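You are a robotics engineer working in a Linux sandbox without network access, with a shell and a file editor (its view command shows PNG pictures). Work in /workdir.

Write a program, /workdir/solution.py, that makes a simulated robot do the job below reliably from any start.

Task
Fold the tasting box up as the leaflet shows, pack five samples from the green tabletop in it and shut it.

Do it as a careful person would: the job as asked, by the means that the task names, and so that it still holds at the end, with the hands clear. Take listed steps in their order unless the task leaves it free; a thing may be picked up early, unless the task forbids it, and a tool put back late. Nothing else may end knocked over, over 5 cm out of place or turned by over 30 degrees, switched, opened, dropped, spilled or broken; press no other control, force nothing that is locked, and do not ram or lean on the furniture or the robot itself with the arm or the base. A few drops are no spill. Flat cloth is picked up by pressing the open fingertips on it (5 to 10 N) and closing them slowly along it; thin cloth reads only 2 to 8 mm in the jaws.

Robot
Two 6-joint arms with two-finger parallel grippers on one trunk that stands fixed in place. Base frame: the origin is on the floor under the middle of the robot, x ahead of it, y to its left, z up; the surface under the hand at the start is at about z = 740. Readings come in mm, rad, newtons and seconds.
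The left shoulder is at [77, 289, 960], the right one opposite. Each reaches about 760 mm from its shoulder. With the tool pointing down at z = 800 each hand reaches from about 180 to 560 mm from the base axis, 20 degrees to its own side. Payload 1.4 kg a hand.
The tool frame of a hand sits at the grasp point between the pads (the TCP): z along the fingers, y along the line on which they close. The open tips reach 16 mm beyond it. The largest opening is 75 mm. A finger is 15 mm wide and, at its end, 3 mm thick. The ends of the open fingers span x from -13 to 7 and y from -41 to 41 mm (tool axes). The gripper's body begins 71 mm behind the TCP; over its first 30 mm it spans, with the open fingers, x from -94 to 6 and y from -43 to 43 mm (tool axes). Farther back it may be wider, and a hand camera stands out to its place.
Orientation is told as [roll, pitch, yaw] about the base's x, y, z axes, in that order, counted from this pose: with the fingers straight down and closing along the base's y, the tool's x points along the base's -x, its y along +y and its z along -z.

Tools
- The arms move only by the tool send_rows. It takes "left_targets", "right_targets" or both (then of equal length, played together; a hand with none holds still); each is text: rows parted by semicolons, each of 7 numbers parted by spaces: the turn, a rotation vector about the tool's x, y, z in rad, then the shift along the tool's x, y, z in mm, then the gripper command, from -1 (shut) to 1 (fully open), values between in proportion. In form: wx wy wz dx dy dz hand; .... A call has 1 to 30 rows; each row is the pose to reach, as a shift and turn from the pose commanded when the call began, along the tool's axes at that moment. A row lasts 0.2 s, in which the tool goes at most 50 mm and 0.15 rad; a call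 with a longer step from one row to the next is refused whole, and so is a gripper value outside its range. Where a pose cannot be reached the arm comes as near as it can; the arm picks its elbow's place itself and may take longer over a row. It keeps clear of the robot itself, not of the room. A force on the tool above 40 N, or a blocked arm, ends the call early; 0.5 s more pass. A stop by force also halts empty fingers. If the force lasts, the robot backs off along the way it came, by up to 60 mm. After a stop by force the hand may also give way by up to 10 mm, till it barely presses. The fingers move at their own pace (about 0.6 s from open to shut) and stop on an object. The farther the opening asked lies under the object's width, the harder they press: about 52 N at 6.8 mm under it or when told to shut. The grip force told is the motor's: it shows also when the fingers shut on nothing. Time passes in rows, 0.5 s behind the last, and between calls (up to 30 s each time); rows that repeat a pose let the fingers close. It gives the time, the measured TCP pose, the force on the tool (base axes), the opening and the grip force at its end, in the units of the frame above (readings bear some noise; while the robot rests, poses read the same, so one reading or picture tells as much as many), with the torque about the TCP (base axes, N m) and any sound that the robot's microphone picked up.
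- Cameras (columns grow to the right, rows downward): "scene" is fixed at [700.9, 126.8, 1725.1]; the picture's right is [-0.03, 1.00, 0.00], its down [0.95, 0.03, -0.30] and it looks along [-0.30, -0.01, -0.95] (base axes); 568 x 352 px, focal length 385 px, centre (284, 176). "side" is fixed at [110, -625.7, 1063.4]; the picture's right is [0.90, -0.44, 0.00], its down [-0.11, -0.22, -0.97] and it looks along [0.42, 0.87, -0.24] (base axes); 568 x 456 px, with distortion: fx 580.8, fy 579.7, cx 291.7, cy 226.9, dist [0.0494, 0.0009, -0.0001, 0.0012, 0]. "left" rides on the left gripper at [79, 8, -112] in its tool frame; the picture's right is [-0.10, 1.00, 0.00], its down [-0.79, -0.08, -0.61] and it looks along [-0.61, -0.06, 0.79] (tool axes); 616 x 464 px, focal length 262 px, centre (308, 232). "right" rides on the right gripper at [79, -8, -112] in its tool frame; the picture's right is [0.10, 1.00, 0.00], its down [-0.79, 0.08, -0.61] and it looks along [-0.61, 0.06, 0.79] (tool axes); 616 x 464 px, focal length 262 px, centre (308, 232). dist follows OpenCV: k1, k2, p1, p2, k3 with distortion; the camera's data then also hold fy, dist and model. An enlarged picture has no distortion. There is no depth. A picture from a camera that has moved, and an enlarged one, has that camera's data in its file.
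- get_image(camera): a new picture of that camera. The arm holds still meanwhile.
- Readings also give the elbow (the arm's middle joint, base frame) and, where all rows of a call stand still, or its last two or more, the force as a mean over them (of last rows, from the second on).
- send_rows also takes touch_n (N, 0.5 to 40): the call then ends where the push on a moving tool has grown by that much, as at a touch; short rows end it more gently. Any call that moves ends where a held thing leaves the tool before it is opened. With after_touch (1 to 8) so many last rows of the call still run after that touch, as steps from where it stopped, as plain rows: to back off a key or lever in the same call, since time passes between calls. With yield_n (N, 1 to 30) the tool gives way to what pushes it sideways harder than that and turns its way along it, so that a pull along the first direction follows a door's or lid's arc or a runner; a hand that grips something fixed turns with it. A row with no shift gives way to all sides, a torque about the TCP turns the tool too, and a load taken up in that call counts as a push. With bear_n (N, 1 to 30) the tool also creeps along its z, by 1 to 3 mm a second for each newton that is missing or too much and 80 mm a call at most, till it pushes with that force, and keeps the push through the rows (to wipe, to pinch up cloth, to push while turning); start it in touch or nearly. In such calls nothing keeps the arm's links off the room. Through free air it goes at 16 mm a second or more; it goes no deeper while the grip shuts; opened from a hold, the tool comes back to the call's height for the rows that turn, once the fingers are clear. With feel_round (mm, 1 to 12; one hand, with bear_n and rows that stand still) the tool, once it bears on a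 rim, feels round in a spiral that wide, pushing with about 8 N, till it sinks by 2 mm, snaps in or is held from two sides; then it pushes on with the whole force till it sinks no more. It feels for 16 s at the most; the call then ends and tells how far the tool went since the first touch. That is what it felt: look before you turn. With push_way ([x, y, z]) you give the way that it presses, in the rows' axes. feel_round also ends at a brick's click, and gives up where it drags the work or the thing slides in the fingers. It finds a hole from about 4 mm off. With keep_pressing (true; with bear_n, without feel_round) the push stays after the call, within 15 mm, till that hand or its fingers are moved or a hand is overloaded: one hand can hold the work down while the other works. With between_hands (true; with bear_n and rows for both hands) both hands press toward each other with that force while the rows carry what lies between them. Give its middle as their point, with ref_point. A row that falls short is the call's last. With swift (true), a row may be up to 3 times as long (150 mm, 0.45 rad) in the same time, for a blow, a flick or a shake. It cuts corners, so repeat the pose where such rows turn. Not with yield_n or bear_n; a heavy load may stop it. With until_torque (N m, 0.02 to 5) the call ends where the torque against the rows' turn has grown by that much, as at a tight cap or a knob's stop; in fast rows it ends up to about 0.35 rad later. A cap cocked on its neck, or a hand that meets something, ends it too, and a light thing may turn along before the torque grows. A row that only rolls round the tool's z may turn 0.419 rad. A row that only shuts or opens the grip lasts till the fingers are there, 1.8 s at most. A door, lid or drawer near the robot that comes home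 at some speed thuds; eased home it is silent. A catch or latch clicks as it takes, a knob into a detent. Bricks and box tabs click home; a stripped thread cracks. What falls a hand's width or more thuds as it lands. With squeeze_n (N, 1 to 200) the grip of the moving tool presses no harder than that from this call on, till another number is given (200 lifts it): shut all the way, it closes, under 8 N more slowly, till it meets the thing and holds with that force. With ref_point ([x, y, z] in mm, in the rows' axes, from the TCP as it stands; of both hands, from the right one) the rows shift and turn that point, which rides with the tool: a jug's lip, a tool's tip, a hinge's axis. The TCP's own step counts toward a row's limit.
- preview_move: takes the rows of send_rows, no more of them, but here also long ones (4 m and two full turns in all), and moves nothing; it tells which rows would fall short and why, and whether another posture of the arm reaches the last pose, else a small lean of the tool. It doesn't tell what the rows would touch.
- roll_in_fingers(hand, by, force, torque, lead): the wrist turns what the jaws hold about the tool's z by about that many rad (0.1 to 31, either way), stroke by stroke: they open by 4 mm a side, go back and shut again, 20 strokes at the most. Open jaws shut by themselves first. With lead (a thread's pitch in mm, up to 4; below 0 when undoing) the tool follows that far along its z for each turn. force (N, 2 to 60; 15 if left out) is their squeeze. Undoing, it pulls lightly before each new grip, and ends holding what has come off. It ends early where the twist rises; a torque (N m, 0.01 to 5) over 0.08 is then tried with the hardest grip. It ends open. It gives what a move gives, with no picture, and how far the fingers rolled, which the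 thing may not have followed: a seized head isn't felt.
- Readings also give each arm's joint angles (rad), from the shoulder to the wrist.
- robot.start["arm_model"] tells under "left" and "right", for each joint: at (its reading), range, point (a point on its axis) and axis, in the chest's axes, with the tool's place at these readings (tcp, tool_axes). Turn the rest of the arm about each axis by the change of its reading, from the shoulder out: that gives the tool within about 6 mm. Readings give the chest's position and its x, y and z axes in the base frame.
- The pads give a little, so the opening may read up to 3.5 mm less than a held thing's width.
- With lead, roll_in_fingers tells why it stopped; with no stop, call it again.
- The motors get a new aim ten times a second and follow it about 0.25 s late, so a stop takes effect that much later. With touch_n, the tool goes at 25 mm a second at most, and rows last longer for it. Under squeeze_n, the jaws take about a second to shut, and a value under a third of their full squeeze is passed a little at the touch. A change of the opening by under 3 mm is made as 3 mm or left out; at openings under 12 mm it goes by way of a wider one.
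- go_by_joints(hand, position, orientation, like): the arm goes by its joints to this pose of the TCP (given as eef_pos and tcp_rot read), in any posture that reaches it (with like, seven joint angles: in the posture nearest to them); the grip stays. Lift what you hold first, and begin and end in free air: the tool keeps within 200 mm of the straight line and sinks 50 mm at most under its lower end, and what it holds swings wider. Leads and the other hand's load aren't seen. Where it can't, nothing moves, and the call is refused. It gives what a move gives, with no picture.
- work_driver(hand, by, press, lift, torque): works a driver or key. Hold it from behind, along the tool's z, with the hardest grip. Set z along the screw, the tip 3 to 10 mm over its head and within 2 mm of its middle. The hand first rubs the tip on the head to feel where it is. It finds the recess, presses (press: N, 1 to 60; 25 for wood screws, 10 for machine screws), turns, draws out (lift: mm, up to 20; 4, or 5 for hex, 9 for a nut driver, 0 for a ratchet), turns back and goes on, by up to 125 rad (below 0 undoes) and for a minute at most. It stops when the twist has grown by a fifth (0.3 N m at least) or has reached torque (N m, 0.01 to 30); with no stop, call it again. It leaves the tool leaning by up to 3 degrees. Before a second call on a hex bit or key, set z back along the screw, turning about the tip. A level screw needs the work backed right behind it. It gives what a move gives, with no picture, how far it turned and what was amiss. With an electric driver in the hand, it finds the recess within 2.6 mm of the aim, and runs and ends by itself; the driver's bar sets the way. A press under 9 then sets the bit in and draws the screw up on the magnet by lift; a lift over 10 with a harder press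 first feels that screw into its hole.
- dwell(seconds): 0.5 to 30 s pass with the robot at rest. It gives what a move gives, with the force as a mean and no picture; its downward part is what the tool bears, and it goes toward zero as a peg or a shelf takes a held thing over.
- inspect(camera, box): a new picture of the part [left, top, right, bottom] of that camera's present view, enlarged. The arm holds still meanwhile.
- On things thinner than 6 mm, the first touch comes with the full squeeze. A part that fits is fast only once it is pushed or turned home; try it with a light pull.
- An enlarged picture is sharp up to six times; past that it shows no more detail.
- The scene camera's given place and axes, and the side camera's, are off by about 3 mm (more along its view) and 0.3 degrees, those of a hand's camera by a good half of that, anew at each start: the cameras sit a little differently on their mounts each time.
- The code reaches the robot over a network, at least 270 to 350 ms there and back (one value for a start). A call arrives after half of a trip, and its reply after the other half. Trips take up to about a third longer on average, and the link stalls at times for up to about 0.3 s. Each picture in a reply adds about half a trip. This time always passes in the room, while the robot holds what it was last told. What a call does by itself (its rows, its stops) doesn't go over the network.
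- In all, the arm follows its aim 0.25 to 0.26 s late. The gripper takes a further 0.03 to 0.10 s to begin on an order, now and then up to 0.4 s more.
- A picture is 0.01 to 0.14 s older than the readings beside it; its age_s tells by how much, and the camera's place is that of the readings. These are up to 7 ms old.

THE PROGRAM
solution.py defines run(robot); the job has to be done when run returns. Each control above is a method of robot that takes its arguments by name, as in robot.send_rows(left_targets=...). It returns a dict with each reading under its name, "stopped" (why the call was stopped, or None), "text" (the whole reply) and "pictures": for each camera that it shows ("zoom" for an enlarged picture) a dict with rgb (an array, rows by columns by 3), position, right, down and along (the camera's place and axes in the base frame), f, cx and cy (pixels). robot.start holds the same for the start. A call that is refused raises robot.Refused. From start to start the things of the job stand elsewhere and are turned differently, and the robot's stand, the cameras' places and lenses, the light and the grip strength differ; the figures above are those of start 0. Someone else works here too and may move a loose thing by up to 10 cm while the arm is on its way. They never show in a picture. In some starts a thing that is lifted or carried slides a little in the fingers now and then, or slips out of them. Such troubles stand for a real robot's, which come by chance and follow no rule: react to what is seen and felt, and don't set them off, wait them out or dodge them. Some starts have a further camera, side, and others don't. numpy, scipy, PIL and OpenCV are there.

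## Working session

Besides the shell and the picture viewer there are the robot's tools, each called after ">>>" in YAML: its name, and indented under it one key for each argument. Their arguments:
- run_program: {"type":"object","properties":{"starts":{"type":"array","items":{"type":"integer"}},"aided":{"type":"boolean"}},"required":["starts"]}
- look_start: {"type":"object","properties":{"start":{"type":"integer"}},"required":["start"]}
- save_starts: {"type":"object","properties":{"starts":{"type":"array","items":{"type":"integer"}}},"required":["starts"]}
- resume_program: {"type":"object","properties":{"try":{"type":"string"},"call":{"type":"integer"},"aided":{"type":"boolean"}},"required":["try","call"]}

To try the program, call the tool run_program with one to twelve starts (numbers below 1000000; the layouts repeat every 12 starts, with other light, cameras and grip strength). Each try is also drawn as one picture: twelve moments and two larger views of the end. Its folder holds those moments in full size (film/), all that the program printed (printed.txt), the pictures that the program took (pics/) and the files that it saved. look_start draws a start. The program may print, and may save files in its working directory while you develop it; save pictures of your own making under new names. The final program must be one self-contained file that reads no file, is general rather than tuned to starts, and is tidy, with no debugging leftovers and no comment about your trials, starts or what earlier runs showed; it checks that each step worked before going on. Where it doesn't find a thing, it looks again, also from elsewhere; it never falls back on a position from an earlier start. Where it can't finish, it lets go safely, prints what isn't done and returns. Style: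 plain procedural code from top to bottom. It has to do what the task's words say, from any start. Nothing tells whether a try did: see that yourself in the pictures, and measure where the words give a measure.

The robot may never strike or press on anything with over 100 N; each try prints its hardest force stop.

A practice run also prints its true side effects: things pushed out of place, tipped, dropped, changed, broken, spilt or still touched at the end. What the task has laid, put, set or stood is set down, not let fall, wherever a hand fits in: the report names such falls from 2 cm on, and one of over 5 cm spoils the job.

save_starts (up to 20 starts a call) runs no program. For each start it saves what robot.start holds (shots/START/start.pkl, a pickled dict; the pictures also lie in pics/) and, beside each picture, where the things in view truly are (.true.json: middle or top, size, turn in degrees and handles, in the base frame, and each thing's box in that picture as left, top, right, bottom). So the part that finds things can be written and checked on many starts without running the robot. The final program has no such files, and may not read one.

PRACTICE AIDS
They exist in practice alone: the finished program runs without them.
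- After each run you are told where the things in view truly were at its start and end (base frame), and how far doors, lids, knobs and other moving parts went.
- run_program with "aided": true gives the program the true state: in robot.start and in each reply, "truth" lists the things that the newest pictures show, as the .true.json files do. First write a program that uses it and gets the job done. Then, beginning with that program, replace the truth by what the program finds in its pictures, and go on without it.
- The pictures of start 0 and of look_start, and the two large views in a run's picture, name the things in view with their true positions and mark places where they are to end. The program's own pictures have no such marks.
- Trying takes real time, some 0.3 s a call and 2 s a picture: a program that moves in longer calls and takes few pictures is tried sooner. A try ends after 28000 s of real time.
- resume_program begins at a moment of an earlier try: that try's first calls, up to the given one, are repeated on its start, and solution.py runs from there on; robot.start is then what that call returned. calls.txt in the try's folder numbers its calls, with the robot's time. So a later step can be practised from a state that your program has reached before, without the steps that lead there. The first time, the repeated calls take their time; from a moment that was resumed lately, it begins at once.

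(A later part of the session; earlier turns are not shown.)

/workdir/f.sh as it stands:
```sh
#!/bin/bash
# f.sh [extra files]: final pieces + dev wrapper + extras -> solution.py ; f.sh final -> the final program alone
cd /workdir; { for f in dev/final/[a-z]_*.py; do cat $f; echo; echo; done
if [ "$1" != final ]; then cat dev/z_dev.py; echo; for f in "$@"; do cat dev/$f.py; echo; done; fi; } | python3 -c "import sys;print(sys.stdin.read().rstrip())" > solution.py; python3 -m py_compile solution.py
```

View /workdir/runs/075_start225/film.png

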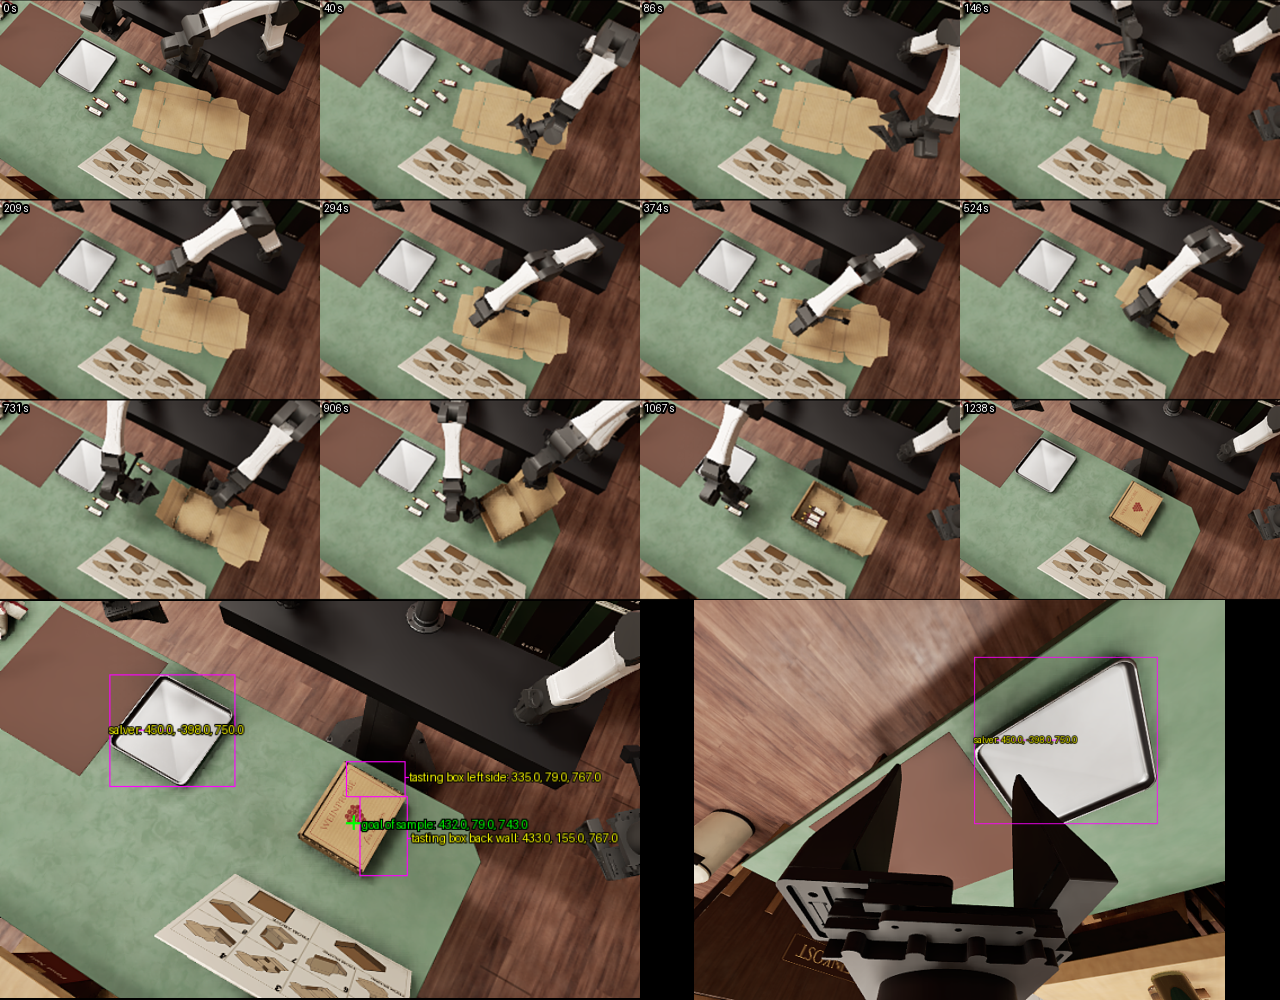

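```bash
cd /workdir && ./f.sh final && wc -l solution.py && sed -n 1,118p solution.py && sed -n 1,100p dev/final/c_vision.py
```

```text
2306 solution.py
"""Folds the tasting box as its leaflet shows, packs five samples in it and shuts it.

Lengths are in mm. The box's frame has its origin under the middle of its floor, u along the front wall
(the 'near' end at -u, the 'far' end at +u), v from the front wall toward the lid, and z up.
"""
from types import SimpleNamespace

import cv2
import numpy as np
from scipy import ndimage
from scipy.optimize import least_squares
from scipy.spatial import cKDTree
from scipy.spatial.transform import Rotation

L, R = 'left', 'right'
SIGN = {L: 1.0, R: -1.0}
TABLE = 740.0
S = SimpleNamespace()


class Stuck(Exception):
    """A step that could not be done."""


# ---------------------------------------------------------------- poses

DOWN = np.diag([-1.0, 1.0, -1.0])
X, Y, Z = np.eye(3)


def pose(turn=None, place=(0, 0, 0)):
    T = np.eye(4)
    if turn is not None:
        T[:3, :3] = turn
    T[:3, 3] = place
    return T


def shift(*by):
    return pose(None, np.hstack(by))


def inv(T):
    return pose(T[:3, :3].T, -T[:3, :3].T @ T[:3, 3])


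def apply(T, points):
    return np.asarray(points, float) @ T[:3, :3].T + T[:3, 3]


def rot(axis, rad):
    x, y, z = axis
    K = np.array([[0, -z, y], [z, 0, -x], [-y, x, 0]])
    return np.eye(3) + np.sin(rad) * K + (1 - np.cos(rad)) * K @ K


def turn_about(point, axis, degrees):
    turn = rot(axis, np.radians(degrees))
    return pose(turn, point - turn @ point)


def from_vector(x):
    return pose(Rotation.from_rotvec(x[:3]).as_matrix(), x[3:6])


def turn_vector(T):
    return Rotation.from_matrix(T[:3, :3]).as_rotvec()


def blend(A, B, part, at=(0, 0, 0)):
    """The pose that far from A to B, with the tool's point `at` on a straight line."""
    turn = A[:3, :3] @ Rotation.from_rotvec(turn_vector(inv(A) @ B) * part).as_matrix()
    return pose(turn, (1 - part) * apply(A, at) + part * apply(B, at) - turn @ at)


def steps(A, B, mm, rad):
    D = inv(A) @ B
    return int(max(1, np.ceil(np.linalg.norm(D[:3, 3]) / mm), np.ceil(np.linalg.norm(turn_vector(D)) / rad)))


# ---------------------------------------------------------------- the arms

JOINT_LOW = np.array([-2.583, -1.536, 0.035, -1.536, 0.035, -2.059])
JOINT_HIGH = np.array([3.019, 2.059, 3.054, 1.536, 3.107, 2.059])
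JOINT_ZERO = np.array([0, 0, np.pi / 2, 0, np.pi / 2, 0])
JOINT_PLACES = np.array([[0, 0, 0], [20, 0, 0], [20, 0, 264], [265, 0, 324], [339, 0, 324], [339, 0, 324.0]])
TOOL_AT_ZERO = pose(rot(Y, np.pi / 2), (505.3, 0, 280))
LINK_KG = np.array([0, 1.47, 0.98, 0.47, 0.4, 0.7])


def arm_base(hand):
    return np.array([60, 300 * SIGN[hand], 960])


def chain(hand, q):
    """The tool's pose for these joint angles, and a point and the direction of each joint's axis."""
    s = SIGN[hand]
    T, places, axes = shift(arm_base(hand)), [], []
    for place, axis, rad in zip(JOINT_PLACES, (-s * Z, Y, Y, Y, s * Z, -s * X), q - JOINT_ZERO):
        places.append(apply(T, place))
        axes.append(T[:3, :3] @ axis)
        T = T @ turn_about(place, axis, np.degrees(rad))
    return T @ TOOL_AT_ZERO, np.array(places), np.array(axes)


def jacobian(hand, q):
    T, places, axes = chain(hand, q)
    return np.vstack([np.cross(axes, T[:3, 3] - places).T, axes.T])


def weight_torques(hand, q):
    T, places, axes = chain(hand, q)
    middles = np.vstack([places[0], (places[1:4] + places[2:5]) / 2, places[4] + np.outer([10, 80], T[:3, 2])])
    levers = np.cumsum((LINK_KG[:, None] * middles)[::-1], 0)[::-1] - np.cumsum(LINK_KG[::-1])[::-1, None] * places
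    return (np.cross(levers, -9.81e-3 * Z) * axes).sum(1)


def solve_joints(hand, T):
# ---------------------------------------------------------------- pictures

def ramp(x, low, high):
    return np.clip((x - low) / (high - low), 0, 1)


def log_colours(rgb):
    rgb = cv2.GaussianBlur(rgb.astype(np.float32), (0, 0), 0.8) + 4
    return np.log(rgb[..., :2] / rgb[..., 1:]), rgb


def colour_cast(rgb):
    """The colour that this camera gives to grey: the point from which green, card and wood fan out."""
    colours, rgb = log_colours(rgb)
    counts = np.histogram2d(*colours[rgb.max(2) > 50].T, bins=200, range=[(-1, 1)] * 2)[0]
    a, b = np.meshgrid(*[np.linspace(-0.6, 0.6, 121)] * 2, indexing='ij')
    hue, depth = np.degrees(np.arctan2(b, a)), np.hypot(a, b)
    fan = np.exp(-((a - 0.03) ** 2 + (b - 0.03) ** 2) / 0.003) - 0.5 * ((hue > 145) | (hue < 5)) * ramp(depth, 0.03, 0.1)
    for way, low, high in ((122, 0.12, 0.35), (59, 0.22, 0.55), (30, 0.25, 0.6)):
        fan += np.exp(-(depth * np.radians(hue - way) / 0.04) ** 2) * (depth > low) * (depth < high)
    score = cv2.filter2D(np.sqrt(counts), -1, fan, borderType=cv2.BORDER_CONSTANT)[60:140, 60:140]
    return (np.array(np.unravel_index(score.argmax(), score.shape)) - 39.5) / 100


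def camera_pose(picture):
    turn = Rotation.from_matrix(np.c_[picture['right'], picture['down'], picture['along']]).as_matrix()
    return pose(turn, picture['position'])


def make_view(picture, cast):
    """A picture with its camera's pose, and how much each pixel looks like card, tabletop and wood."""
    rgb, f, centre = picture['rgb'], picture['f'], np.array([picture['cx'], picture['cy']]) - 0.5
    if picture.get('dist') is not None:
        lens, plain = (np.array([[f, 0, centre[0]], [0, fy, centre[1]], [0, 0, 1]]) for fy in (picture['fy'], f))
        rgb = cv2.undistort(rgb, lens, np.array(picture['dist'], float), None, plain)
    colours, rgb = log_colours(rgb)
    colours -= cast.astype(np.float32)
    red, yellow, brightness = colours[..., 0], colours[..., 1], rgb.max(2)
    red += ramp(rgb[..., 0], 246, 256) * np.maximum(0.45 * yellow - red, 0)  # overexposed card lacks red
    hue, depth = np.degrees(np.arctan2(yellow, red)), np.hypot(red, yellow)
    paper = 0.15 - 0.07 * ramp(brightness, 190, 250)  # cream paper has the card's hue, but paler

    def like(a, b, c, d, pale, full):
        return ramp(hue, a, b) * ramp(hue, d, c) * ramp(depth, pale, full) * ramp(brightness, 22, 45)

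    green = like(86, 98, 150, 170, 0.045, 0.09)
    around = (cv2.blur(green * depth, (51, 51)) + 1e-4) / (cv2.blur(green, (51, 51)) + 1e-3)
    return SimpleNamespace(camera=camera_pose(picture), f=f, centre=centre, colours=colours, brightness=brightness,
                           clear=np.ones_like(depth), card=like(40, 48, 82, 94, paper, 1.5 * paper) * ramp(rgb.min(2), 244, 229),
                           green=green * ramp(depth / around, 0.4, 0.65), wood=like(8, 16, 36, 44, 0.1, 0.2))


def project(view, points):
    """Pixels of points in the base frame; those behind the camera fall far outside the picture."""
    p = apply(inv(view.camera), points)
    return np.where(p[..., 2:] > 5, view.centre + view.f * p[..., :2] / np.maximum(p[..., 2:], 5), -9999.0)


def on_plane(view, pixels, z):
    """The points at this height over the table that these pixels show."""
    rays = np.c_[(pixels - view.centre) / view.f, np.ones(len(pixels))] @ view.camera[:3, :3].T
    return view.camera[:3, 3] + rays * (TABLE + z - view.camera[2, 3]) / np.minimum(rays[:, 2:], -1e-3)


def blank_out(view, parts, margin):
    """Takes the pixels that these convex parts cover out of the view."""
    mask = np.zeros(view.card.shape, np.uint8)
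    for part in parts:
        pixels = project(view, part)
        if pixels.min() > -9000:
            cv2.fillConvexPoly(mask, cv2.convexHull(np.clip(pixels, -9000, 9000).astype(np.int32)), 1)
    clear = ndimage.distance_transform_edt(mask == 0) > margin if mask.any() else 1
    for image in (view.card, view.green, view.wood, view.clear):
        image *= clear


def values(image, pixels):
    return ndimage.map_coordinates(image, [pixels[..., 1], pixels[..., 0]], order=1)


def silhouette(view, shape, thing, scale=2):
    mask = np.zeros([int(scale * n) for n in view.card.shape], np.uint8)
    frames = shape.frames(thing)
    for part, outline in shape.layers:
        p = apply(inv(view.camera) @ frames[shape.names[part]], outline)
        if p[:, 2].min() < 10:
            cut = []
            for a, b in zip(p, np.roll(p, -1, 0)):
                cut += [a] * bool(a[2] >= 10)
                if (a[2] >= 10) != (b[2] >= 10):
                    cut.append(a + (b - a) * (10 - a[2]) / (b[2] - a[2]))
            p = np.array(cut)
        if len(p):
            pixels = (view.centre + view.f * p[:, :2] / p[:, 2:] + 0.5) * scale - 0.5
            cv2.fillPoly(mask, [np.round(pixels * 8).astype(np.int32)], 1, shift=3)
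    return mask


def outline_points(view, shape, thing):
    """The shape's rim points that lie on its outline in this view, their pixels and their outward directions."""
```

```bash
cd /workdir && grep -nE "open\(|pickle|truth|glob|import |print\(" solution.py; python3 -m pyflakes solution.py 2>&1 | head; python3 - <<'EOF'
import ast,re
src=open('/workdir/solution.py').read(); t=ast.parse(src)
names=[n.name for n in t.body if isinstance(n,(ast.FunctionDef,ast.ClassDef))]
for n in t.body:
    if isinstance(n,ast.Assign):
        names+= [x.id for tg in n.targets for x in ast.walk(tg) if isinstance(x,ast.Name)]
print('unused',[n for n in names if len(re.findall(r'\b'+n+r'\b',src))<2])
print('dups',[n for n in set(names) if names.count(n)>1])
print('longest line',max(map(len,src.splitlines())))
EOF
grep -nE "#" solution.py | cut -c1-170
```

```text
6:from types import SimpleNamespace
8:import cv2
9:import numpy as np
10:from scipy import ndimage
11:from scipy.optimize import least_squares
12:from scipy.spatial import cKDTree
13:from scipy.spatial.transform import Rotation
1049:            print(f'{what}: {why}; looking again')
1194:            print(f'raising the {name}: {why}; looking again')
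1483:            print(f'folding the front wall: {why}; going on')
2087:        print('A sample was missed or has slipped; looking again')
2290:            print(f'{why}; taking the step up again')
2303:            print(f'Stopped ({why}). Not done: ' + ', '.join(name for name, _ in STEPS[done:]))
2305:    print(f'The box is folded and shut, but {S.lost} of the samples could not be found.' if S.lost
python3.13: No module named pyflakes
unused ['run']
dups []
longest line 133
25:# ---------------------------------------------------------------- poses
81:# ---------------------------------------------------------------- the arms
137:# What sets the true hand apart from its reading, in mrad and mm: joint offsets, sag per N m of weight,
138:# backlash, the place of the arm's base, and the camera's place on its mount.
163:# ---------------------------------------------------------------- the hands' shape, in the tool's frame
185:# ---------------------------------------------------------------- the box and the samples
271:# A sample, and what shows of it against card: its sides mirror the card, and its cap has the card's hue.
284:# ---------------------------------------------------------------- pictures
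322:    red += ramp(rgb[..., 0], 246, 256) * np.maximum(0.45 * yellow - red, 0)  # overexposed card lacks red
324:    paper = 0.15 - 0.07 * ramp(brightness, 190, 250)  # cream paper has the card's hue, but paler
452:        if shape is BOX:  # its thin dark gaps look like wood
485:        typical = np.average(view.brightness, weights=view.card + 1e-6)  # the robot's dark foot has the card's hue
500:# ---------------------------------------------------------------- moving
501:# Rows are queued for each arm and then played together. Each command lies beyond the pose that is wanted
502:# by what the joints' friction and the wanted push will take up in the soft joints.
740:# ---------------------------------------------------------------- looking
847:# ---------------------------------------------------------------- the table and what lies on it
946:# ---------------------------------------------------------------- calibration
1013:# ---------------------------------------------------------------- steps 2 to 5: sides, ears, front wall
1567:# ---------------------------------------------------------------- steps 6 and 7: back wall, wings, tuck flap
1568:# The right hand holds the tray by its front wall and turns and tips it, so that the left hand gets at the lid.
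1751:# ---------------------------------------------------------------- packing
2100:# ---------------------------------------------------------------- step 8: shutting the lid
2261:# ---------------------------------------------------------------- the job
```

>>> run_program:
  starts: [1000,1001,1002,1003,1004,1005,1006,1007,1008,1009,1010,1011]
  aided: false

```text
start 1000: the program ran to its end; ended at 1043 s after 391 calls; force stops 0; side effects: none; picture: runs/076_start1000/film.png
truly, at the start (base frame, mm): tasting box middle [342.0, -18.0, 741.0], turned 6.0 degrees; sample middle [471.0, -257.0, 751.0], turned -91.0 degrees; tasting box inside top [342.0, -16.0, 743.0], turned 6.0 degrees; sample middle [251.0, -246.0, 751.0], turned -72.0 degrees; sample middle [412.0, -264.0, 751.0], turned -92.0 degrees; sample middle [540.0, -306.0, 751.0], turned -108.0 degrees; sample middle [338.0, -270.0, 751.0], turned -101.0 degrees; tasting box left side middle [220.0, -31.0, 741.0], turned to 0.0 degrees (shut 90.0, open 0.0); tasting box left front ear middle [232.0, -133.0, 741.0], turned to -0.0 degrees (shut 90.0, open 0.0); tasting box left back ear middle [209.0, 70.0, 741.0], turned to 0.0 degrees (shut 90.0, open 0.0); tasting box front wall middle [353.0, -119.0, 741.0], turned to -0.0 degrees (shut 90.0, open 0.0); tasting box inner wall middle [360.0, -176.0, 741.0], turned to 0.0 degrees (shut 90.0, open 0.0); tasting box back wall middle [330.0, 84.0, 741.0], turned to 0.0 degrees (shut 90.0, open 0.0); tasting box wall top middle [357.0, -148.0, 741.0], turned to 0.0 degrees (shut 90.0, open 0.0); salver middle [350.0, -448.0, 750.0], turned -90.0 degrees; tasting box right side middle [463.0, -4.0, 741.0], turned to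 -0.0 degrees (shut 90.0, open 0.0)
truly, at the end (base frame, mm): tasting box middle [426.0, 88.0, 741.0], turned 0.0 degrees; sample middle [493.0, 89.0, 754.0], turned -89.0 degrees; tasting box inside top [426.0, 90.0, 743.0], turned 0.0 degrees; sample middle [463.0, 93.0, 754.0], turned -85.0 degrees; sample middle [437.0, 90.0, 754.0], turned -85.0 degrees; sample middle [408.0, 85.0, 754.0], turned -85.0 degrees; sample middle [370.0, 89.0, 754.0], turned -89.0 degrees; salver middle [350.0, -448.0, 750.0], turned -90.0 degrees; tasting box left back ear middle [357.0, 161.0, 767.0], turned to 89.4 degrees (shut 90.0, open 0.0); tasting box back wall middle [425.0, 166.0, 767.0], turned to 87.3 degrees (shut 90.0, open 0.0); tasting box right back ear middle [494.0, 162.0, 767.0], turned to 89.5 degrees (shut 90.0, open 0.0); tasting box left lid wing middle [333.0, 91.0, 776.0], turned to 88.4 degrees (shut 90.0, open 0.0); tasting box left side middle [329.0, 87.0, 767.0], turned to 89.2 degrees (shut 90.0, open 0.0); tasting box lid middle [426.0, 95.0, 795.0], turned to 90.4 degrees (shut 90.0, open 0.0)
truly, parts that move: tasting box left side turns from 90 (shut) to 0 (open) degrees: 0 at the start, 0 to 123.3 on the way, 89.2 at the end; tasting box left front ear turns from 90 (shut) to 0 (open) degrees: -0 at the start, -0.6 to 146.7 on the way, 89.6 at the end; tasting box left back ear turns from 90 (shut) to 0 (open) degrees: 0 at the start, -0.4 to 148.5 on the way, 89.4 at the end; tasting box front wall turns from 90 (shut) to 0 (open) degrees: -0 at the start, -1.7 to 90.5 on the way, 89.5 at the end; tasting box inner wall turns from 90 (shut) to 0 (open) degrees: 0 at the start, 0 to 110.4 on the way, 99 at the end; tasting box back wall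 turns from 90 (shut) to 0 (open) degrees: 0 at the start, -1.4 to 90.5 on the way, 87.3 at the end; tasting box wall top turns from 90 (shut) to 0 (open) degrees: 0 at the start, -0.1 to 98.3 on the way, 80.1 at the end; tasting box right side turns from 90 (shut) to 0 (open) degrees: -0 at the start, -0 to 134.9 on the way, 88.7 at the end
The box is folded, packed and shut.

start 1001: the program ran to its end; ended at 348 s after 142 calls; force stops 1, the hardest at 40 N; side effects: tasting box right front ear is still touched; picture: runs/076_start1001/film.png
truly, at the start (base frame, mm): tasting box middle [530.0, 31.0, 741.0], turned 20.0 degrees; sample middle [467.0, -202.0, 751.0], turned -81.0 degrees; tasting box inside top [530.0, 32.0, 743.0], turned 20.0 degrees; sample middle [710.0, -226.0, 751.0], turned -119.0 degrees; sample middle [535.0, -242.0, 751.0], turned -89.0 degrees; sample middle [395.0, -220.0, 751.0], turned -100.0 degrees; sample middle [606.0, -278.0, 751.0], turned -116.0 degrees; tasting box left back ear middle [381.0, 86.0, 741.0], turned to 0.0 degrees (shut 90.0, open 0.0); tasting box left side middle [415.0, -10.0, 741.0], turned to -0.0 degrees (shut 90.0, open 0.0); tasting box left lid wing middle [357.0, 184.0, 741.0], turned to 0.0 degrees (shut 90.0, open 0.0); tasting box left front ear middle [450.0, -107.0, 741.0], turned to -0.0 degrees (shut 90.0, open 0.0); tasting box back wall middle [496.0, 127.0, 741.0], turned to 0.0 degrees (shut 90.0, open 0.0); tasting box lid middle [463.0, 219.0, 741.0], turned to 0.0 degrees (shut 90.0, open 0.0); salver middle [500.0, -448.0, 750.0], turned -90.0 degrees; tasting box lid flap middle [432.0, 306.0, 741.0], turned to -0.0 degrees (shut 90.0, open 0.0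); tasting box front wall middle [565.0, -65.0, 741.0], turned to -0.0 degrees (shut 90.0, open 0.0)
truly, at the end (base frame, mm): tasting box middle [175.0, 107.0, 225.0], turned 137.0 degrees; sample middle [467.0, -202.0, 751.0], turned -81.0 degrees; tasting box inside top [174.0, 108.0, 223.0], turned 137.0 degrees; sample middle [710.0, -226.0, 751.0], turned -119.0 degrees; sample middle [535.0, -242.0, 751.0], turned -89.0 degrees; sample middle [395.0, -220.0, 751.0], turned -100.0 degrees; sample middle [606.0, -278.0, 751.0], turned -116.0 degrees; salver middle [500.0, -448.0, 750.0], turned -90.0 degrees
truly, parts that move: tasting box left back ear turns from 90 (shut) to 0 (open) degrees: 0 at the start, 0 to 0.2 on the way, 0.1 at the end; tasting box left side turns from 90 (shut) to 0 (open) degrees: -0 at the start, -0 to 0.2 on the way, 0.2 at the end; tasting box left lid wing turns from 90 (shut) to 0 (open) degrees: 0 at the start, 0 to 0 on the way, 0 at the end; tasting box left front ear turns from 90 (shut) to 0 (open) degrees: -0 at the start, -0 to 0.2 on the way, 0.1 at the end; tasting box back wall turns from 90 (shut) to 0 (open) degrees: 0 at the start, -0.6 to 0.3 on the way, -0.6 at the end; tasting box lid turns from 90 (shut) to 0 (open) degrees: 0 at the start, -1.5 to 0 on the way, -1.5 at the end; tasting box lid flap turns from 90 (shut) to 0 (open) degrees: -0 at the start, -0 to -0 on the way, -0 at the end; tasting box front wall turns from 90 (shut) to 0 (open) degrees: -0 at the start, -0 to 0.5 on the way, 0.2 at the end
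raising the far side: stopped in row 18 (left hand): the force on the tool passed its limit at 40 N (the readings are from after the stop); the commanded pose is now the measured one; looking again
Stopped (the box was lost from sight). Not done: raising the sides, turning the ears in, folding the front wall, raising the back wall, folding the wings and the flap, packing the samples, shutting the lid

start 1002: the program ran to its end; ended at 1307 s after 502 calls; force stops 0; side effects: none; picture: runs/076_start1002/film.png
truly, at the start (base frame, mm): tasting box middle [487.0, 185.0, 741.0], turned -1.0 degrees; sample middle [570.0, -114.0, 751.0], turned -87.0 degrees; tasting box inside top [487.0, 187.0, 743.0], turned -1.0 degrees; sample middle [435.0, -125.0, 751.0], turned -100.0 degrees; sample middle [355.0, -50.0, 751.0], turned -76.0 degrees; sample middle [646.0, -100.0, 751.0], turned -72.0 degrees; sample middle [509.0, -81.0, 751.0], turned -97.0 degrees; tasting box left front ear middle [363.0, 85.0, 741.0], turned to -0.0 degrees (shut 90.0, open 0.0); tasting box left side middle [365.0, 188.0, 741.0], turned to -0.0 degrees (shut 90.0, open 0.0); salver middle [450.0, -298.0, 750.0], turned -90.0 degrees; tasting box left back ear middle [367.0, 290.0, 741.0], turned to 0.0 degrees (shut 90.0, open 0.0); tasting box front wall middle [485.0, 83.0, 741.0], turned to -0.0 degrees (shut 90.0, open 0.0); tasting box wall top middle [484.0, 54.0, 741.0], turned to 0.0 degrees (shut 90.0, open 0.0); tasting box inner wall middle [484.0, 26.0, 741.0], turned to 0.0 degrees (shut 90.0, open 0.0); tasting box back wall middle [489.0, 287.0, 741.0], turned to 0.0 degrees (shut 90.0, open 0.0); tasting box left lid wing middle [380.0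, 390.0, 741.0], turned to 0.0 degrees (shut 90.0, open 0.0)
truly, at the end (base frame, mm): tasting box middle [425.0, 94.0, 741.0], turned 1.0 degrees; sample middle [492.0, 92.0, 754.0], turned -88.0 degrees; tasting box inside top [425.0, 95.0, 743.0], turned 1.0 degrees; sample middle [464.0, 95.0, 754.0], turned -85.0 degrees; sample middle [435.0, 98.0, 754.0], turned -82.0 degrees; sample middle [405.0, 97.0, 754.0], turned -81.0 degrees; sample middle [368.0, 93.0, 754.0], turned -86.0 degrees; salver middle [450.0, -298.0, 750.0], turned -90.0 degrees; tasting box left back ear middle [355.0, 166.0, 767.0], turned to 89.4 degrees (shut 90.0, open 0.0); tasting box back wall middle [423.0, 171.0, 767.0], turned to 87.5 degrees (shut 90.0, open 0.0); tasting box right back ear middle [492.0, 168.0, 767.0], turned to 89.5 degrees (shut 90.0, open 0.0); tasting box left lid wing middle [332.0, 96.0, 773.0], turned to 88.1 degrees (shut 90.0, open 0.0); tasting box left side middle [328.0, 92.0, 767.0], turned to 89.5 degrees (shut 90.0, open 0.0); tasting box lid middle [425.0, 101.0, 793.0], turned to 92.2 degrees (shut 90.0, open 0.0)
truly, parts that move: tasting box left front ear turns from 90 (shut) to 0 (open) degrees: -0 at the start, -0.6 to 146.9 on the way, 89.6 at the end; tasting box left side turns from 90 (shut) to 0 (open) degrees: -0 at the start, -0 to 131.2 on the way, 89.5 at the end; tasting box left back ear turns from 90 (shut) to 0 (open) degrees: 0 at the start, -2.1 to 148 on the way, 89.4 at the end; tasting box front wall turns from 90 (shut) to 0 (open) degrees: -0 at the start, -2.6 to 90.4 on the way, 89.5 at the end; tasting box wall top turns from 90 (shut) to 0 (open) degrees: 0 at the start, -0.1 to 98 on the way, 80.6 at the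 end; tasting box inner wall turns from 90 (shut) to 0 (open) degrees: 0 at the start, 0 to 110.5 on the way, 98.5 at the end; tasting box back wall turns from 90 (shut) to 0 (open) degrees: 0 at the start, -1.7 to 90.5 on the way, 87.5 at the end; tasting box left lid wing turns from 90 (shut) to 0 (open) degrees: 0 at the start, -0.9 to 149.7 on the way, 88.1 at the end
raising the far side: stopped in row 4 (left hand): the held thing left the tool; the commanded pose is now the measured one; looking again
The box is folded, packed and shut.

start 1003: the program ran to its end; ended at 1162 s after 425 calls; force stops 2, the hardest at 40 N; side effects: none; picture: runs/076_start1003/film.png
truly, at the start (base frame, mm): tasting box middle [348.0, 45.0, 741.0], turned -21.0 degrees; sample middle [540.0, -226.0, 751.0], turned -100.0 degrees; tasting box inside top [349.0, 47.0, 743.0], turned -21.0 degrees; sample middle [423.0, -194.0, 751.0], turned -61.0 degrees; sample middle [256.0, -227.0, 751.0], turned -97.0 degrees; sample middle [516.0, -102.0, 751.0], turned -88.0 degrees; sample middle [323.0, -228.0, 751.0], turned -91.0 degrees; tasting box left side middle [234.0, 88.0, 741.0], turned to -0.0 degrees (shut 90.0, open 0.0); tasting box left front ear middle [198.0, -8.0, 741.0], turned to -0.0 degrees (shut 90.0, open 0.0); tasting box front wall middle [312.0, -51.0, 741.0], turned to -0.0 degrees (shut 90.0, open 0.0); tasting box wall top middle [302.0, -78.0, 741.0], turned to 0.0 degrees (shut 90.0, open 0.0); tasting box inner wall middle [292.0, -104.0, 741.0], turned to 0.0 degrees (shut 90.0, open 0.0); tasting box left back ear middle [270.0, 183.0, 741.0], turned to 0.0 degrees (shut 90.0, open 0.0); tasting box back wall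 middle [384.0, 141.0, 741.0], turned to 0.0 degrees (shut 90.0, open 0.0); tasting box right side middle [462.0, 2.0, 741.0], turned to -0.0 degrees (shut 90.0, open 0.0); tasting box right front ear middle [426.0, -94.0, 741.0], turned to -0.0 degrees (shut 90.0, open 0.0)
truly, at the end (base frame, mm): tasting box middle [424.0, 87.0, 741.0], turned 0.0 degrees; sample middle [492.0, 85.0, 754.0], turned -90.0 degrees; tasting box inside top [424.0, 89.0, 743.0], turned 0.0 degrees; sample middle [462.0, 88.0, 754.0], turned -87.0 degrees; sample middle [435.0, 92.0, 754.0], turned -82.0 degrees; sample middle [407.0, 93.0, 754.0], turned -81.0 degrees; sample middle [370.0, 88.0, 754.0], turned -89.0 degrees; salver middle [350.0, -398.0, 750.0], turned -90.0 degrees; tasting box left back ear middle [356.0, 161.0, 767.0], turned to 89.4 degrees (shut 90.0, open 0.0); tasting box back wall middle [425.0, 165.0, 767.0], turned to 87.4 degrees (shut 90.0, open 0.0); tasting box right back ear middle [493.0, 160.0, 767.0], turned to 89.5 degrees (shut 90.0, open 0.0); tasting box left lid wing middle [332.0, 91.0, 774.0], turned to 87.9 degrees (shut 90.0, open 0.0); tasting box left side middle [328.0, 87.0, 767.0], turned to 89.6 degrees (shut 90.0, open 0.0); tasting box lid middle [424.0, 94.0, 794.0], turned to 91.5 degrees (shut 90.0, open 0.0)
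truly, parts that move: tasting box left side turns from 90 (shut) to 0 (open) degrees: -0 at the start, -0 to 134.9 on the way, 89.6 at the end; tasting box left front ear turns from 90 (shut) to 0 (open) degrees: -0 at the start, -1.2 to 146.6 on the way, 89.6 at the end; tasting box front wall turns from 90 (shut) to 0 (open) degrees: -0 at the start, -1.3 to 90.6 on the way, 89.5 at the end; tasting box wall top turns from 90 (shut) to 0 (open) degrees: 0 at the start, -0.1 to 98.5 on the way, 79.8 at the end; tasting box inner wall turns from 90 (shut) to 0 (open) degrees: 0 at the start, 0 to 110.2 on the way, 99.5 at the end; tasting box left back ear turns from 90 (shut) to 0 (open) degrees: 0 at the start, -1.2 to 148.4 on the way, 89.4 at the end; tasting box back wall turns from 90 (shut) to 0 (open) degrees: 0 at the start, -1.3 to 90.5 on the way, 87.4 at the end; tasting box right side turns from 90 (shut) to 0 (open) degrees: -0 at the start, -0 to 133.8 on the way, 88.7 at the end
raising the far side: stopped in row 17 (left hand): the force on the tool passed its limit at 40 N (the readings are from after the stop); the commanded pose is now the measured one; looking again
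raising the near side: stopped in row 6 (left hand): the force on the tool passed its limit at 40 N (the readings are from after the stop); the commanded pose is now the measured one; looking again
The box is folded, packed and shut.

start 1004: the program ran to its end; ended at 1215 s after 469 calls; force stops 1, the hardest at 40 N; side effects: none; picture: runs/076_start1004/film.png
truly, at the start (base frame, mm): tasting box middle [470.0, 35.0, 742.0], turned -5.0 degrees; sample middle [316.0, -150.0, 751.0], turned -101.0 degrees; tasting box inside top [470.0, 36.0, 743.0], turned -5.0 degrees; sample middle [394.0, -260.0, 751.0], turned -84.0 degrees; sample middle [510.0, -228.0, 751.0], turned -93.0 degrees; sample middle [577.0, -328.0, 751.0], turned -118.0 degrees; sample middle [462.0, -241.0, 751.0], turned -93.0 degrees; tasting box left side middle [348.0, 45.0, 742.0], turned to 0.0 degrees (shut 90.0, open 0.0); tasting box left front ear middle [340.0, -57.0, 741.0], turned to 0.0 degrees (shut 90.0, open 0.0); tasting box left back ear middle [357.0, 146.0, 742.0], turned to 0.0 degrees (shut 90.0, open 0.0); tasting box inner wall middle [456.0, -124.0, 741.0], turned to 0.0 degrees (shut 90.0, open 0.0); tasting box wall top middle [459.0, -96.0, 741.0], turned to 0.0 degrees (shut 90.0, open 0.0); tasting box front wall middle [461.0, -67.0, 741.0], turned to 0.0 degrees (shut 90.0, open 0.0); salver middle [400.0, -448.0, 750.0], turned -90.0 degrees; tasting box back wall middle [479.0, 136.0, 742.0], turned to -0.0 degrees (shut 90.0, open 0.0); tasting box left lid wing middle [376.0, 246.0, 742.0], turned to 0.0 degrees (shut 90.0, open 0.0)
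truly, at the end (base frame, mm): tasting box middle [425.0, 88.0, 741.0], turned 1.0 degrees; sample middle [492.0, 90.0, 754.0], turned -87.0 degrees; tasting box inside top [425.0, 89.0, 743.0], turned 1.0 degrees; sample middle [464.0, 97.0, 754.0], turned -82.0 degrees; sample middle [433.0, 76.0, 755.0], turned -89.0 degrees; sample middle [403.0, 88.0, 754.0], turned -82.0 degrees; sample middle [367.0, 91.0, 754.0], turned -88.0 degrees; salver middle [400.0, -448.0, 750.0], turned -90.0 degrees; tasting box left back ear middle [357.0, 160.0, 767.0], turned to 89.4 degrees (shut 90.0, open 0.0); tasting box back wall middle [425.0, 165.0, 767.0], turned to 87.5 degrees (shut 90.0, open 0.0); tasting box right back ear middle [493.0, 162.0, 767.0], turned to 89.6 degrees (shut 90.0, open 0.0); tasting box left lid wing middle [333.0, 90.0, 774.0], turned to 88.2 degrees (shut 90.0, open 0.0); tasting box left side middle [329.0, 87.0, 767.0], turned to 89.4 degrees (shut 90.0, open 0.0)
truly, parts that move: tasting box left side turns from 90 (shut) to 0 (open) degrees: 0 at the start, 0 to 134.1 on the way, 89.4 at the end; tasting box left front ear turns from 90 (shut) to 0 (open) degrees: 0 at the start, -0.3 to 147.1 on the way, 89.6 at the end; tasting box left back ear turns from 90 (shut) to 0 (open) degrees: 0 at the start, -1.9 to 147.6 on the way, 89.4 at the end; tasting box inner wall turns from 90 (shut) to 0 (open) degrees: 0 at the start, 0 to 106.9 on the way, 98.1 at the end; tasting box wall top turns from 90 (shut) to 0 (open) degrees: 0 at the start, -0.1 to 98.5 on the way, 81.1 at the end; tasting box front wall turns from 90 (shut) to 0 (open) degrees: 0 at the start, -3.4 to 90.5 on the way, 89.5 at the end; tasting box back wall turns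 from 90 (shut) to 0 (open) degrees: -0 at the start, -1.2 to 90.5 on the way, 87.5 at the end; tasting box left lid wing turns from 90 (shut) to 0 (open) degrees: 0 at the start, 0 to 149.6 on the way, 88.2 at the end
raising the far side: stopped in row 6 (left hand): the force on the tool passed its limit at 40 N (the readings are from after the stop); the commanded pose is now the measured one; looking again
packing the samples: stopped in row 7 (right hand): the held thing left the tool; the commanded pose is now the measured one; looking again
packing the samples: the sample is not where it was; looking again
packing the samples: stopped in row 9 (right hand): the held thing left the tool; the commanded pose is now the measured one; looking again
The box is folded, packed and shut.

start 1005: the program ran to its end; ended at 1267 s after 475 calls; force stops 0; side effects: none; picture: runs/076_start1005/film.png
truly, at the start (base frame, mm): tasting box middle [452.0, 96.0, 741.0], turned 17.0 degrees; sample middle [503.0, -174.0, 751.0], turned -99.0 degrees; tasting box inside top [452.0, 98.0, 743.0], turned 17.0 degrees; sample middle [431.0, -176.0, 751.0], turned -74.0 degrees; sample middle [619.0, -237.0, 751.0], turned -87.0 degrees; sample middle [330.0, -149.0, 751.0], turned -96.0 degrees; sample middle [573.0, -230.0, 751.0], turned -91.0 degrees; tasting box left side middle [335.0, 61.0, 741.0], turned to -0.0 degrees (shut 90.0, open 0.0); tasting box left back ear middle [306.0, 158.0, 741.0], turned to 0.0 degrees (shut 90.0, open 0.0); tasting box back wall middle [422.0, 194.0, 741.0], turned to 0.0 degrees (shut 90.0, open 0.0); tasting box left front ear middle [365.0, -37.0, 741.0], turned to -0.0 degrees (shut 90.0, open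 0.0); tasting box left lid wing middle [286.0, 257.0, 741.0], turned to 0.0 degrees (shut 90.0, open 0.0); tasting box front wall middle [482.0, -1.0, 741.0], turned to -0.0 degrees (shut 90.0, open 0.0); tasting box lid middle [394.0, 287.0, 741.0], turned to 0.0 degrees (shut 90.0, open 0.0); salver middle [450.0, -398.0, 750.0], turned -90.0 degrees; tasting box wall top middle [490.0, -29.0, 741.0], turned to 0.0 degrees (shut 90.0, open 0.0)
truly, at the end (base frame, mm): tasting box middle [421.0, 90.0, 741.0], turned 0.0 degrees; sample middle [488.0, 92.0, 754.0], turned -89.0 degrees; tasting box inside top [421.0, 91.0, 743.0], turned 0.0 degrees; sample middle [458.0, 93.0, 754.0], turned -86.0 degrees; sample middle [431.0, 93.0, 754.0], turned -83.0 degrees; sample middle [402.0, 94.0, 754.0], turned -84.0 degrees; sample middle [365.0, 94.0, 754.0], turned -89.0 degrees; salver middle [450.0, -398.0, 750.0], turned -90.0 degrees; tasting box left back ear middle [352.0, 163.0, 767.0], turned to 89.4 degrees (shut 90.0, open 0.0); tasting box back wall middle [420.0, 167.0, 767.0], turned to 87.5 degrees (shut 90.0, open 0.0); tasting box right back ear middle [489.0, 163.0, 767.0], turned to 89.5 degrees (shut 90.0, open 0.0); tasting box left lid wing middle [328.0, 93.0, 773.0], turned to 87.9 degrees (shut 90.0, open 0.0); tasting box left side middle [324.0, 89.0, 767.0], turned to 89.6 degrees (shut 90.0, open 0.0); tasting box lid middle [421.0, 97.0, 793.0], turned to 92.4 degrees (shut 90.0, open 0.0)
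truly, parts that move: tasting box left side turns from 90 (shut) to 0 (open) degrees: -0 at the start, -0 to 134.1 on the way, 89.6 at the end; tasting box left back ear turns from 90 (shut) to 0 (open) degrees: 0 at the start, -0.5 to 148.3 on the way, 89.4 at the end; tasting box back wall turns from 90 (shut) to 0 (open) degrees: 0 at the start, -1.8 to 90.5 on the way, 87.5 at the end; tasting box left front ear turns from 90 (shut) to 0 (open) degrees: -0 at the start, -0.6 to 147 on the way, 89.6 at the end; tasting box left lid wing turns from 90 (shut) to 0 (open) degrees: 0 at the start, 0 to 148.1 on the way, 87.9 at the end; tasting box front wall turns from 90 (shut) to 0 (open) degrees: -0 at the start, -1.8 to 90.4 on the way, 89.5 at the end; tasting box lid turns from 90 (shut) to 0 (open) degrees: 0 at the start, -7.8 to 92.4 on the way, 92.4 at the end; tasting box wall top turns from 90 (shut) to 0 (open) degrees: 0 at the start, -0.1 to 97.8 on the way, 79.8 at the end
The box is folded, packed and shut.

start 1006: the program ran to its end; ended at 1167 s after 436 calls; force stops 1, the hardest at 40 N; side effects: none; picture: runs/076_start1006/film.png
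truly, at the start (base frame, mm): tasting box middle [499.0, 162.0, 741.0], turned 6.0 degrees; sample middle [616.0, -125.0, 751.0], turned -87.0 degrees; tasting box inside top [499.0, 164.0, 743.0], turned 6.0 degrees; sample middle [379.0, -109.0, 751.0], turned -89.0 degrees; sample middle [472.0, -94.0, 751.0], turned -104.0 degrees; sample middle [554.0, -96.0, 751.0], turned -76.0 degrees; sample middle [669.0, -68.0, 751.0], turned -97.0 degrees; tasting box left side middle [378.0, 150.0, 741.0], turned to -0.0 degrees (shut 90.0, open 0.0); tasting box left back ear middle [368.0, 251.0, 741.0], turned to 0.0 degrees (shut 90.0, open 0.0); tasting box left front ear middle [388.0, 48.0, 741.0], turned to -0.0 degrees (shut 90.0, open 0.0); tasting box back wall middle [489.0, 264.0, 741.0], turned to 0.0 degrees (shut 90.0, open 0.0); tasting box front wall middle [509.0, 60.0, 741.0], turned to -0.0 degrees (shut 90.0, open 0.0); tasting box left lid wing middle [368.0, 353.0, 741.0], turned to 0.0 degrees (shut 90.0, open 0.0); tasting box wall top middle [512.0, 32.0, 741.0], turned to 0.0 degrees (shut 90.0, open 0.0); tasting box inner wall middle [515.0, 3.0, 741.0], turned to 0.0 degrees (shut 90.0, open 0.0); tasting box lid middle [479.0, 361.0, 741.0], turned to 0.0 degrees (shut 90.0, open 0.0)
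truly, at the end (base frame, mm): tasting box middle [422.0, 85.0, 741.0], turned 0.0 degrees; sample middle [492.0, 87.0, 754.0], turned -83.0 degrees; tasting box inside top [422.0, 86.0, 743.0], turned 0.0 degrees; sample middle [463.0, 87.0, 754.0], turned -84.0 degrees; sample middle [433.0, 82.0, 754.0], turned -88.0 degrees; sample middle [402.0, 93.0, 754.0], turned -84.0 degrees; sample middle [366.0, 90.0, 754.0], turned -88.0 degrees; salver middle [500.0, -298.0, 750.0], turned -90.0 degrees; tasting box left back ear middle [353.0, 158.0, 767.0], turned to 89.4 degrees (shut 90.0, open 0.0); tasting box back wall middle [421.0, 162.0, 767.0], turned to 87.5 degrees (shut 90.0, open 0.0); tasting box right back ear middle [490.0, 158.0, 767.0], turned to 89.6 degrees (shut 90.0, open 0.0); tasting box left lid wing middle [329.0, 88.0, 774.0], turned to 88.1 degrees (shut 90.0, open 0.0); tasting box left side middle [325.0, 84.0, 767.0], turned to 89.5 degrees (shut 90.0, open 0.0); tasting box lid middle [421.0, 92.0, 793.0], turned to 92.1 degrees (shut 90.0, open 0.0)
truly, parts that move: tasting box left side turns from 90 (shut) to 0 (open) degrees: -0 at the start, -0 to 129.6 on the way, 89.5 at the end; tasting box left back ear turns from 90 (shut) to 0 (open) degrees: 0 at the start, -0.4 to 148.3 on the way, 89.4 at the end; tasting box left front ear turns from 90 (shut) to 0 (open) degrees: -0 at the start, -0.9 to 146.7 on the way, 89.6 at the end; tasting box back wall turns from 90 (shut) to 0 (open) degrees: 0 at the start, -1.3 to 90.5 on the way, 87.5 at the end; tasting box front wall turns from 90 (shut) to 0 (open) degrees: -0 at the start, -3 to 90.5 on the way, 89.5 at the end; tasting box left lid wing turns from 90 (shut) to 0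 (open) degrees: 0 at the start, 0 to 150.3 on the way, 88.1 at the end; tasting box wall top turns from 90 (shut) to 0 (open) degrees: 0 at the start, -0.2 to 98.5 on the way, 79.8 at the end; tasting box inner wall turns from 90 (shut) to 0 (open) degrees: 0 at the start, 0 to 110.4 on the way, 99.4 at the end
raising the far side: stopped in row 17 (left hand): the force on the tool passed its limit at 40 N (the readings are from after the stop); the commanded pose is now the measured one; looking again
The box is folded, packed and shut.

start 1007: the program ran to its end; ended at 1077 s after 398 calls; force stops 0; side effects: none; picture: runs/076_start1007/film.png
truly, at the start (base frame, mm): tasting box middle [405.0, 178.0, 741.0], turned 19.0 degrees; sample middle [314.0, -92.0, 751.0], turned -101.0 degrees; tasting box inside top [404.0, 179.0, 743.0], turned 19.0 degrees; sample middle [377.0, -121.0, 751.0], turned -103.0 degrees; sample middle [547.0, -116.0, 751.0], turned -121.0 degrees; sample middle [440.0, -89.0, 751.0], turned -99.0 degrees; sample middle [239.0, -81.0, 751.0], turned -101.0 degrees; salver middle [350.0, -298.0, 750.0], turned -90.0 degrees; tasting box left front ear middle [323.0, 41.0, 741.0], turned to -0.0 degrees (shut 90.0, open 0.0); tasting box left side middle [289.0, 138.0, 741.0], turned to -0.0 degrees (shut 90.0, open 0.0); tasting box left back ear middle [256.0, 234.0, 741.0], turned to 0.0 degrees (shut 90.0, open 0.0); tasting box inner wall middle [457.0, 27.0, 741.0], turned to 0.0 degrees (shut 90.0, open 0.0); tasting box back wall middle [371.0, 274.0, 741.0], turned to 0.0 degrees (shut 90.0, open 0.0); tasting box wall top middle [448.0, 54.0, 741.0], turned to 0.0 degrees (shut 90.0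, open 0.0); tasting box front wall middle [438.0, 81.0, 741.0], turned to -0.0 degrees (shut 90.0, open 0.0); tasting box left lid wing middle [233.0, 333.0, 741.0], turned to 0.0 degrees (shut 90.0, open 0.0)
truly, at the end (base frame, mm): tasting box middle [428.0, 74.0, 741.0], turned -1.0 degrees; sample middle [496.0, 74.0, 754.0], turned -86.0 degrees; tasting box inside top [428.0, 76.0, 743.0], turned -1.0 degrees; sample middle [467.0, 73.0, 754.0], turned -87.0 degrees; sample middle [438.0, 74.0, 754.0], turned -88.0 degrees; sample middle [408.0, 76.0, 754.0], turned -86.0 degrees; sample middle [371.0, 79.0, 754.0], turned -90.0 degrees; salver middle [350.0, -298.0, 750.0], turned -90.0 degrees; tasting box left back ear middle [361.0, 149.0, 767.0], turned to 89.4 degrees (shut 90.0, open 0.0); tasting box back wall middle [429.0, 152.0, 767.0], turned to 87.4 degrees (shut 90.0, open 0.0); tasting box right back ear middle [497.0, 147.0, 767.0], turned to 89.5 degrees (shut 90.0, open 0.0); tasting box left lid wing middle [335.0, 79.0, 774.0], turned to 88.1 degrees (shut 90.0, open 0.0)
truly, parts that move: tasting box left front ear turns from 90 (shut) to 0 (open) degrees: -0 at the start, -0.4 to 147.1 on the way, 89.6 at the end; tasting box left side turns from 90 (shut) to 0 (open) degrees: -0 at the start, -0 to 134.1 on the way, 89.9 at the end; tasting box left back ear turns from 90 (shut) to 0 (open) degrees: 0 at the start, -1.8 to 148.6 on the way, 89.4 at the end; tasting box inner wall turns from 90 (shut) to 0 (open) degrees: 0 at the start, 0 to 110.2 on the way, 98.6 at the end; tasting box back wall turns from 90 (shut) to 0 (open) degrees: 0 at the start, -1.5 to 90.5 on the way, 87.4 at the end; tasting box wall top turns from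 90 (shut) to 0 (open) degrees: 0 at the start, -0.2 to 98.6 on the way, 80.5 at the end; tasting box front wall turns from 90 (shut) to 0 (open) degrees: -0 at the start, -1.6 to 90.6 on the way, 89.5 at the end; tasting box left lid wing turns from 90 (shut) to 0 (open) degrees: 0 at the start, 0 to 148.5 on the way, 88.1 at the end
packing the samples: the sample is not where it was; looking again
The box is folded, packed and shut.

start 1008: the program ran to its end; ended at 1065 s after 398 calls; force stops 0; side effects: none; picture: runs/076_start1008/film.png
truly, at the start (base frame, mm): tasting box middle [419.0, 137.0, 741.0], turned 5.0 degrees; sample middle [547.0, -97.0, 751.0], turned -93.0 degrees; tasting box inside top [418.0, 139.0, 743.0], turned 5.0 degrees; sample middle [363.0, -113.0, 751.0], turned -84.0 degrees; sample middle [502.0, -109.0, 751.0], turned -87.0 degrees; sample middle [447.0, -107.0, 751.0], turned -86.0 degrees; sample middle [621.0, -152.0, 751.0], turned -75.0 degrees; tasting box left side middle [297.0, 127.0, 741.0], turned to -0.0 degrees (shut 90.0, open 0.0); tasting box left back ear middle [288.0, 228.0, 741.0], turned to 0.0 degrees (shut 90.0, open 0.0); tasting box left front ear middle [306.0, 24.0, 741.0], turned to -0.0 degrees (shut 90.0, open 0.0); tasting box back wall middle [410.0, 239.0, 741.0], turned to 0.0 degrees (shut 90.0, open 0.0); tasting box front wall middle [427.0, 35.0, 741.0], turned to -0.0 degrees (shut 90.0, open 0.0); salver middle [450.0, -298.0, 750.0], turned -90.0 degrees; tasting box inner wall middle [432.0, -22.0, 741.0], turned to 0.0 degrees (shut 90.0, open 0.0); tasting box wall top middle [430.0, 6.0, 741.0], turned to 0.0 degrees (shut 90.0, open 0.0); tasting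 box left lid wing middle [291.0, 329.0, 741.0], turned to 0.0 degrees (shut 90.0, open 0.0)
truly, at the end (base frame, mm): tasting box middle [422.0, 84.0, 741.0], turned 0.0 degrees; sample middle [490.0, 83.0, 754.0], turned -86.0 degrees; tasting box inside top [422.0, 85.0, 743.0], turned 0.0 degrees; sample middle [462.0, 83.0, 754.0], turned -84.0 degrees; sample middle [432.0, 86.0, 754.0], turned -85.0 degrees; sample middle [405.0, 83.0, 754.0], turned -83.0 degrees; sample middle [367.0, 83.0, 754.0], turned -89.0 degrees; salver middle [450.0, -298.0, 750.0], turned -90.0 degrees; tasting box left back ear middle [353.0, 157.0, 767.0], turned to 89.4 degrees (shut 90.0, open 0.0); tasting box back wall middle [421.0, 161.0, 767.0], turned to 87.4 degrees (shut 90.0, open 0.0); tasting box right back ear middle [490.0, 157.0, 767.0], turned to 89.5 degrees (shut 90.0, open 0.0); tasting box left lid wing middle [329.0, 87.0, 774.0], turned to 87.9 degrees (shut 90.0, open 0.0); tasting box left side middle [325.0, 83.0, 767.0], turned to 89.2 degrees (shut 90.0, open 0.0); tasting box lid middle [422.0, 91.0, 794.0], turned to 91.5 degrees (shut 90.0, open 0.0)
truly, parts that move: tasting box left side turns from 90 (shut) to 0 (open) degrees: -0 at the start, -0 to 132.7 on the way, 89.2 at the end; tasting box left back ear turns from 90 (shut) to 0 (open) degrees: 0 at the start, -0.6 to 148.3 on the way, 89.4 at the end; tasting box left front ear turns from 90 (shut) to 0 (open) degrees: -0 at the start, -1 to 146.8 on the way, 89.6 at the end; tasting box back wall turns from 90 (shut) to 0 (open) degrees: 0 at the start, -1.2 to 90.5 on the way, 87.4 at the end; tasting box front wall turns from 90 (shut) to 0 (open) degrees: -0 at the start, -3.7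 to 90.5 on the way, 89.5 at the end; tasting box inner wall turns from 90 (shut) to 0 (open) degrees: 0 at the start, 0 to 109.2 on the way, 98.8 at the end; tasting box wall top turns from 90 (shut) to 0 (open) degrees: 0 at the start, -0.1 to 97.9 on the way, 80.3 at the end; tasting box left lid wing turns from 90 (shut) to 0 (open) degrees: 0 at the start, 0 to 148 on the way, 87.9 at the end
The box is folded, packed and shut.

start 1009: the program ran to its end; ended at 1154 s after 442 calls; force stops 0; side effects: none; picture: runs/076_start1009/film.png
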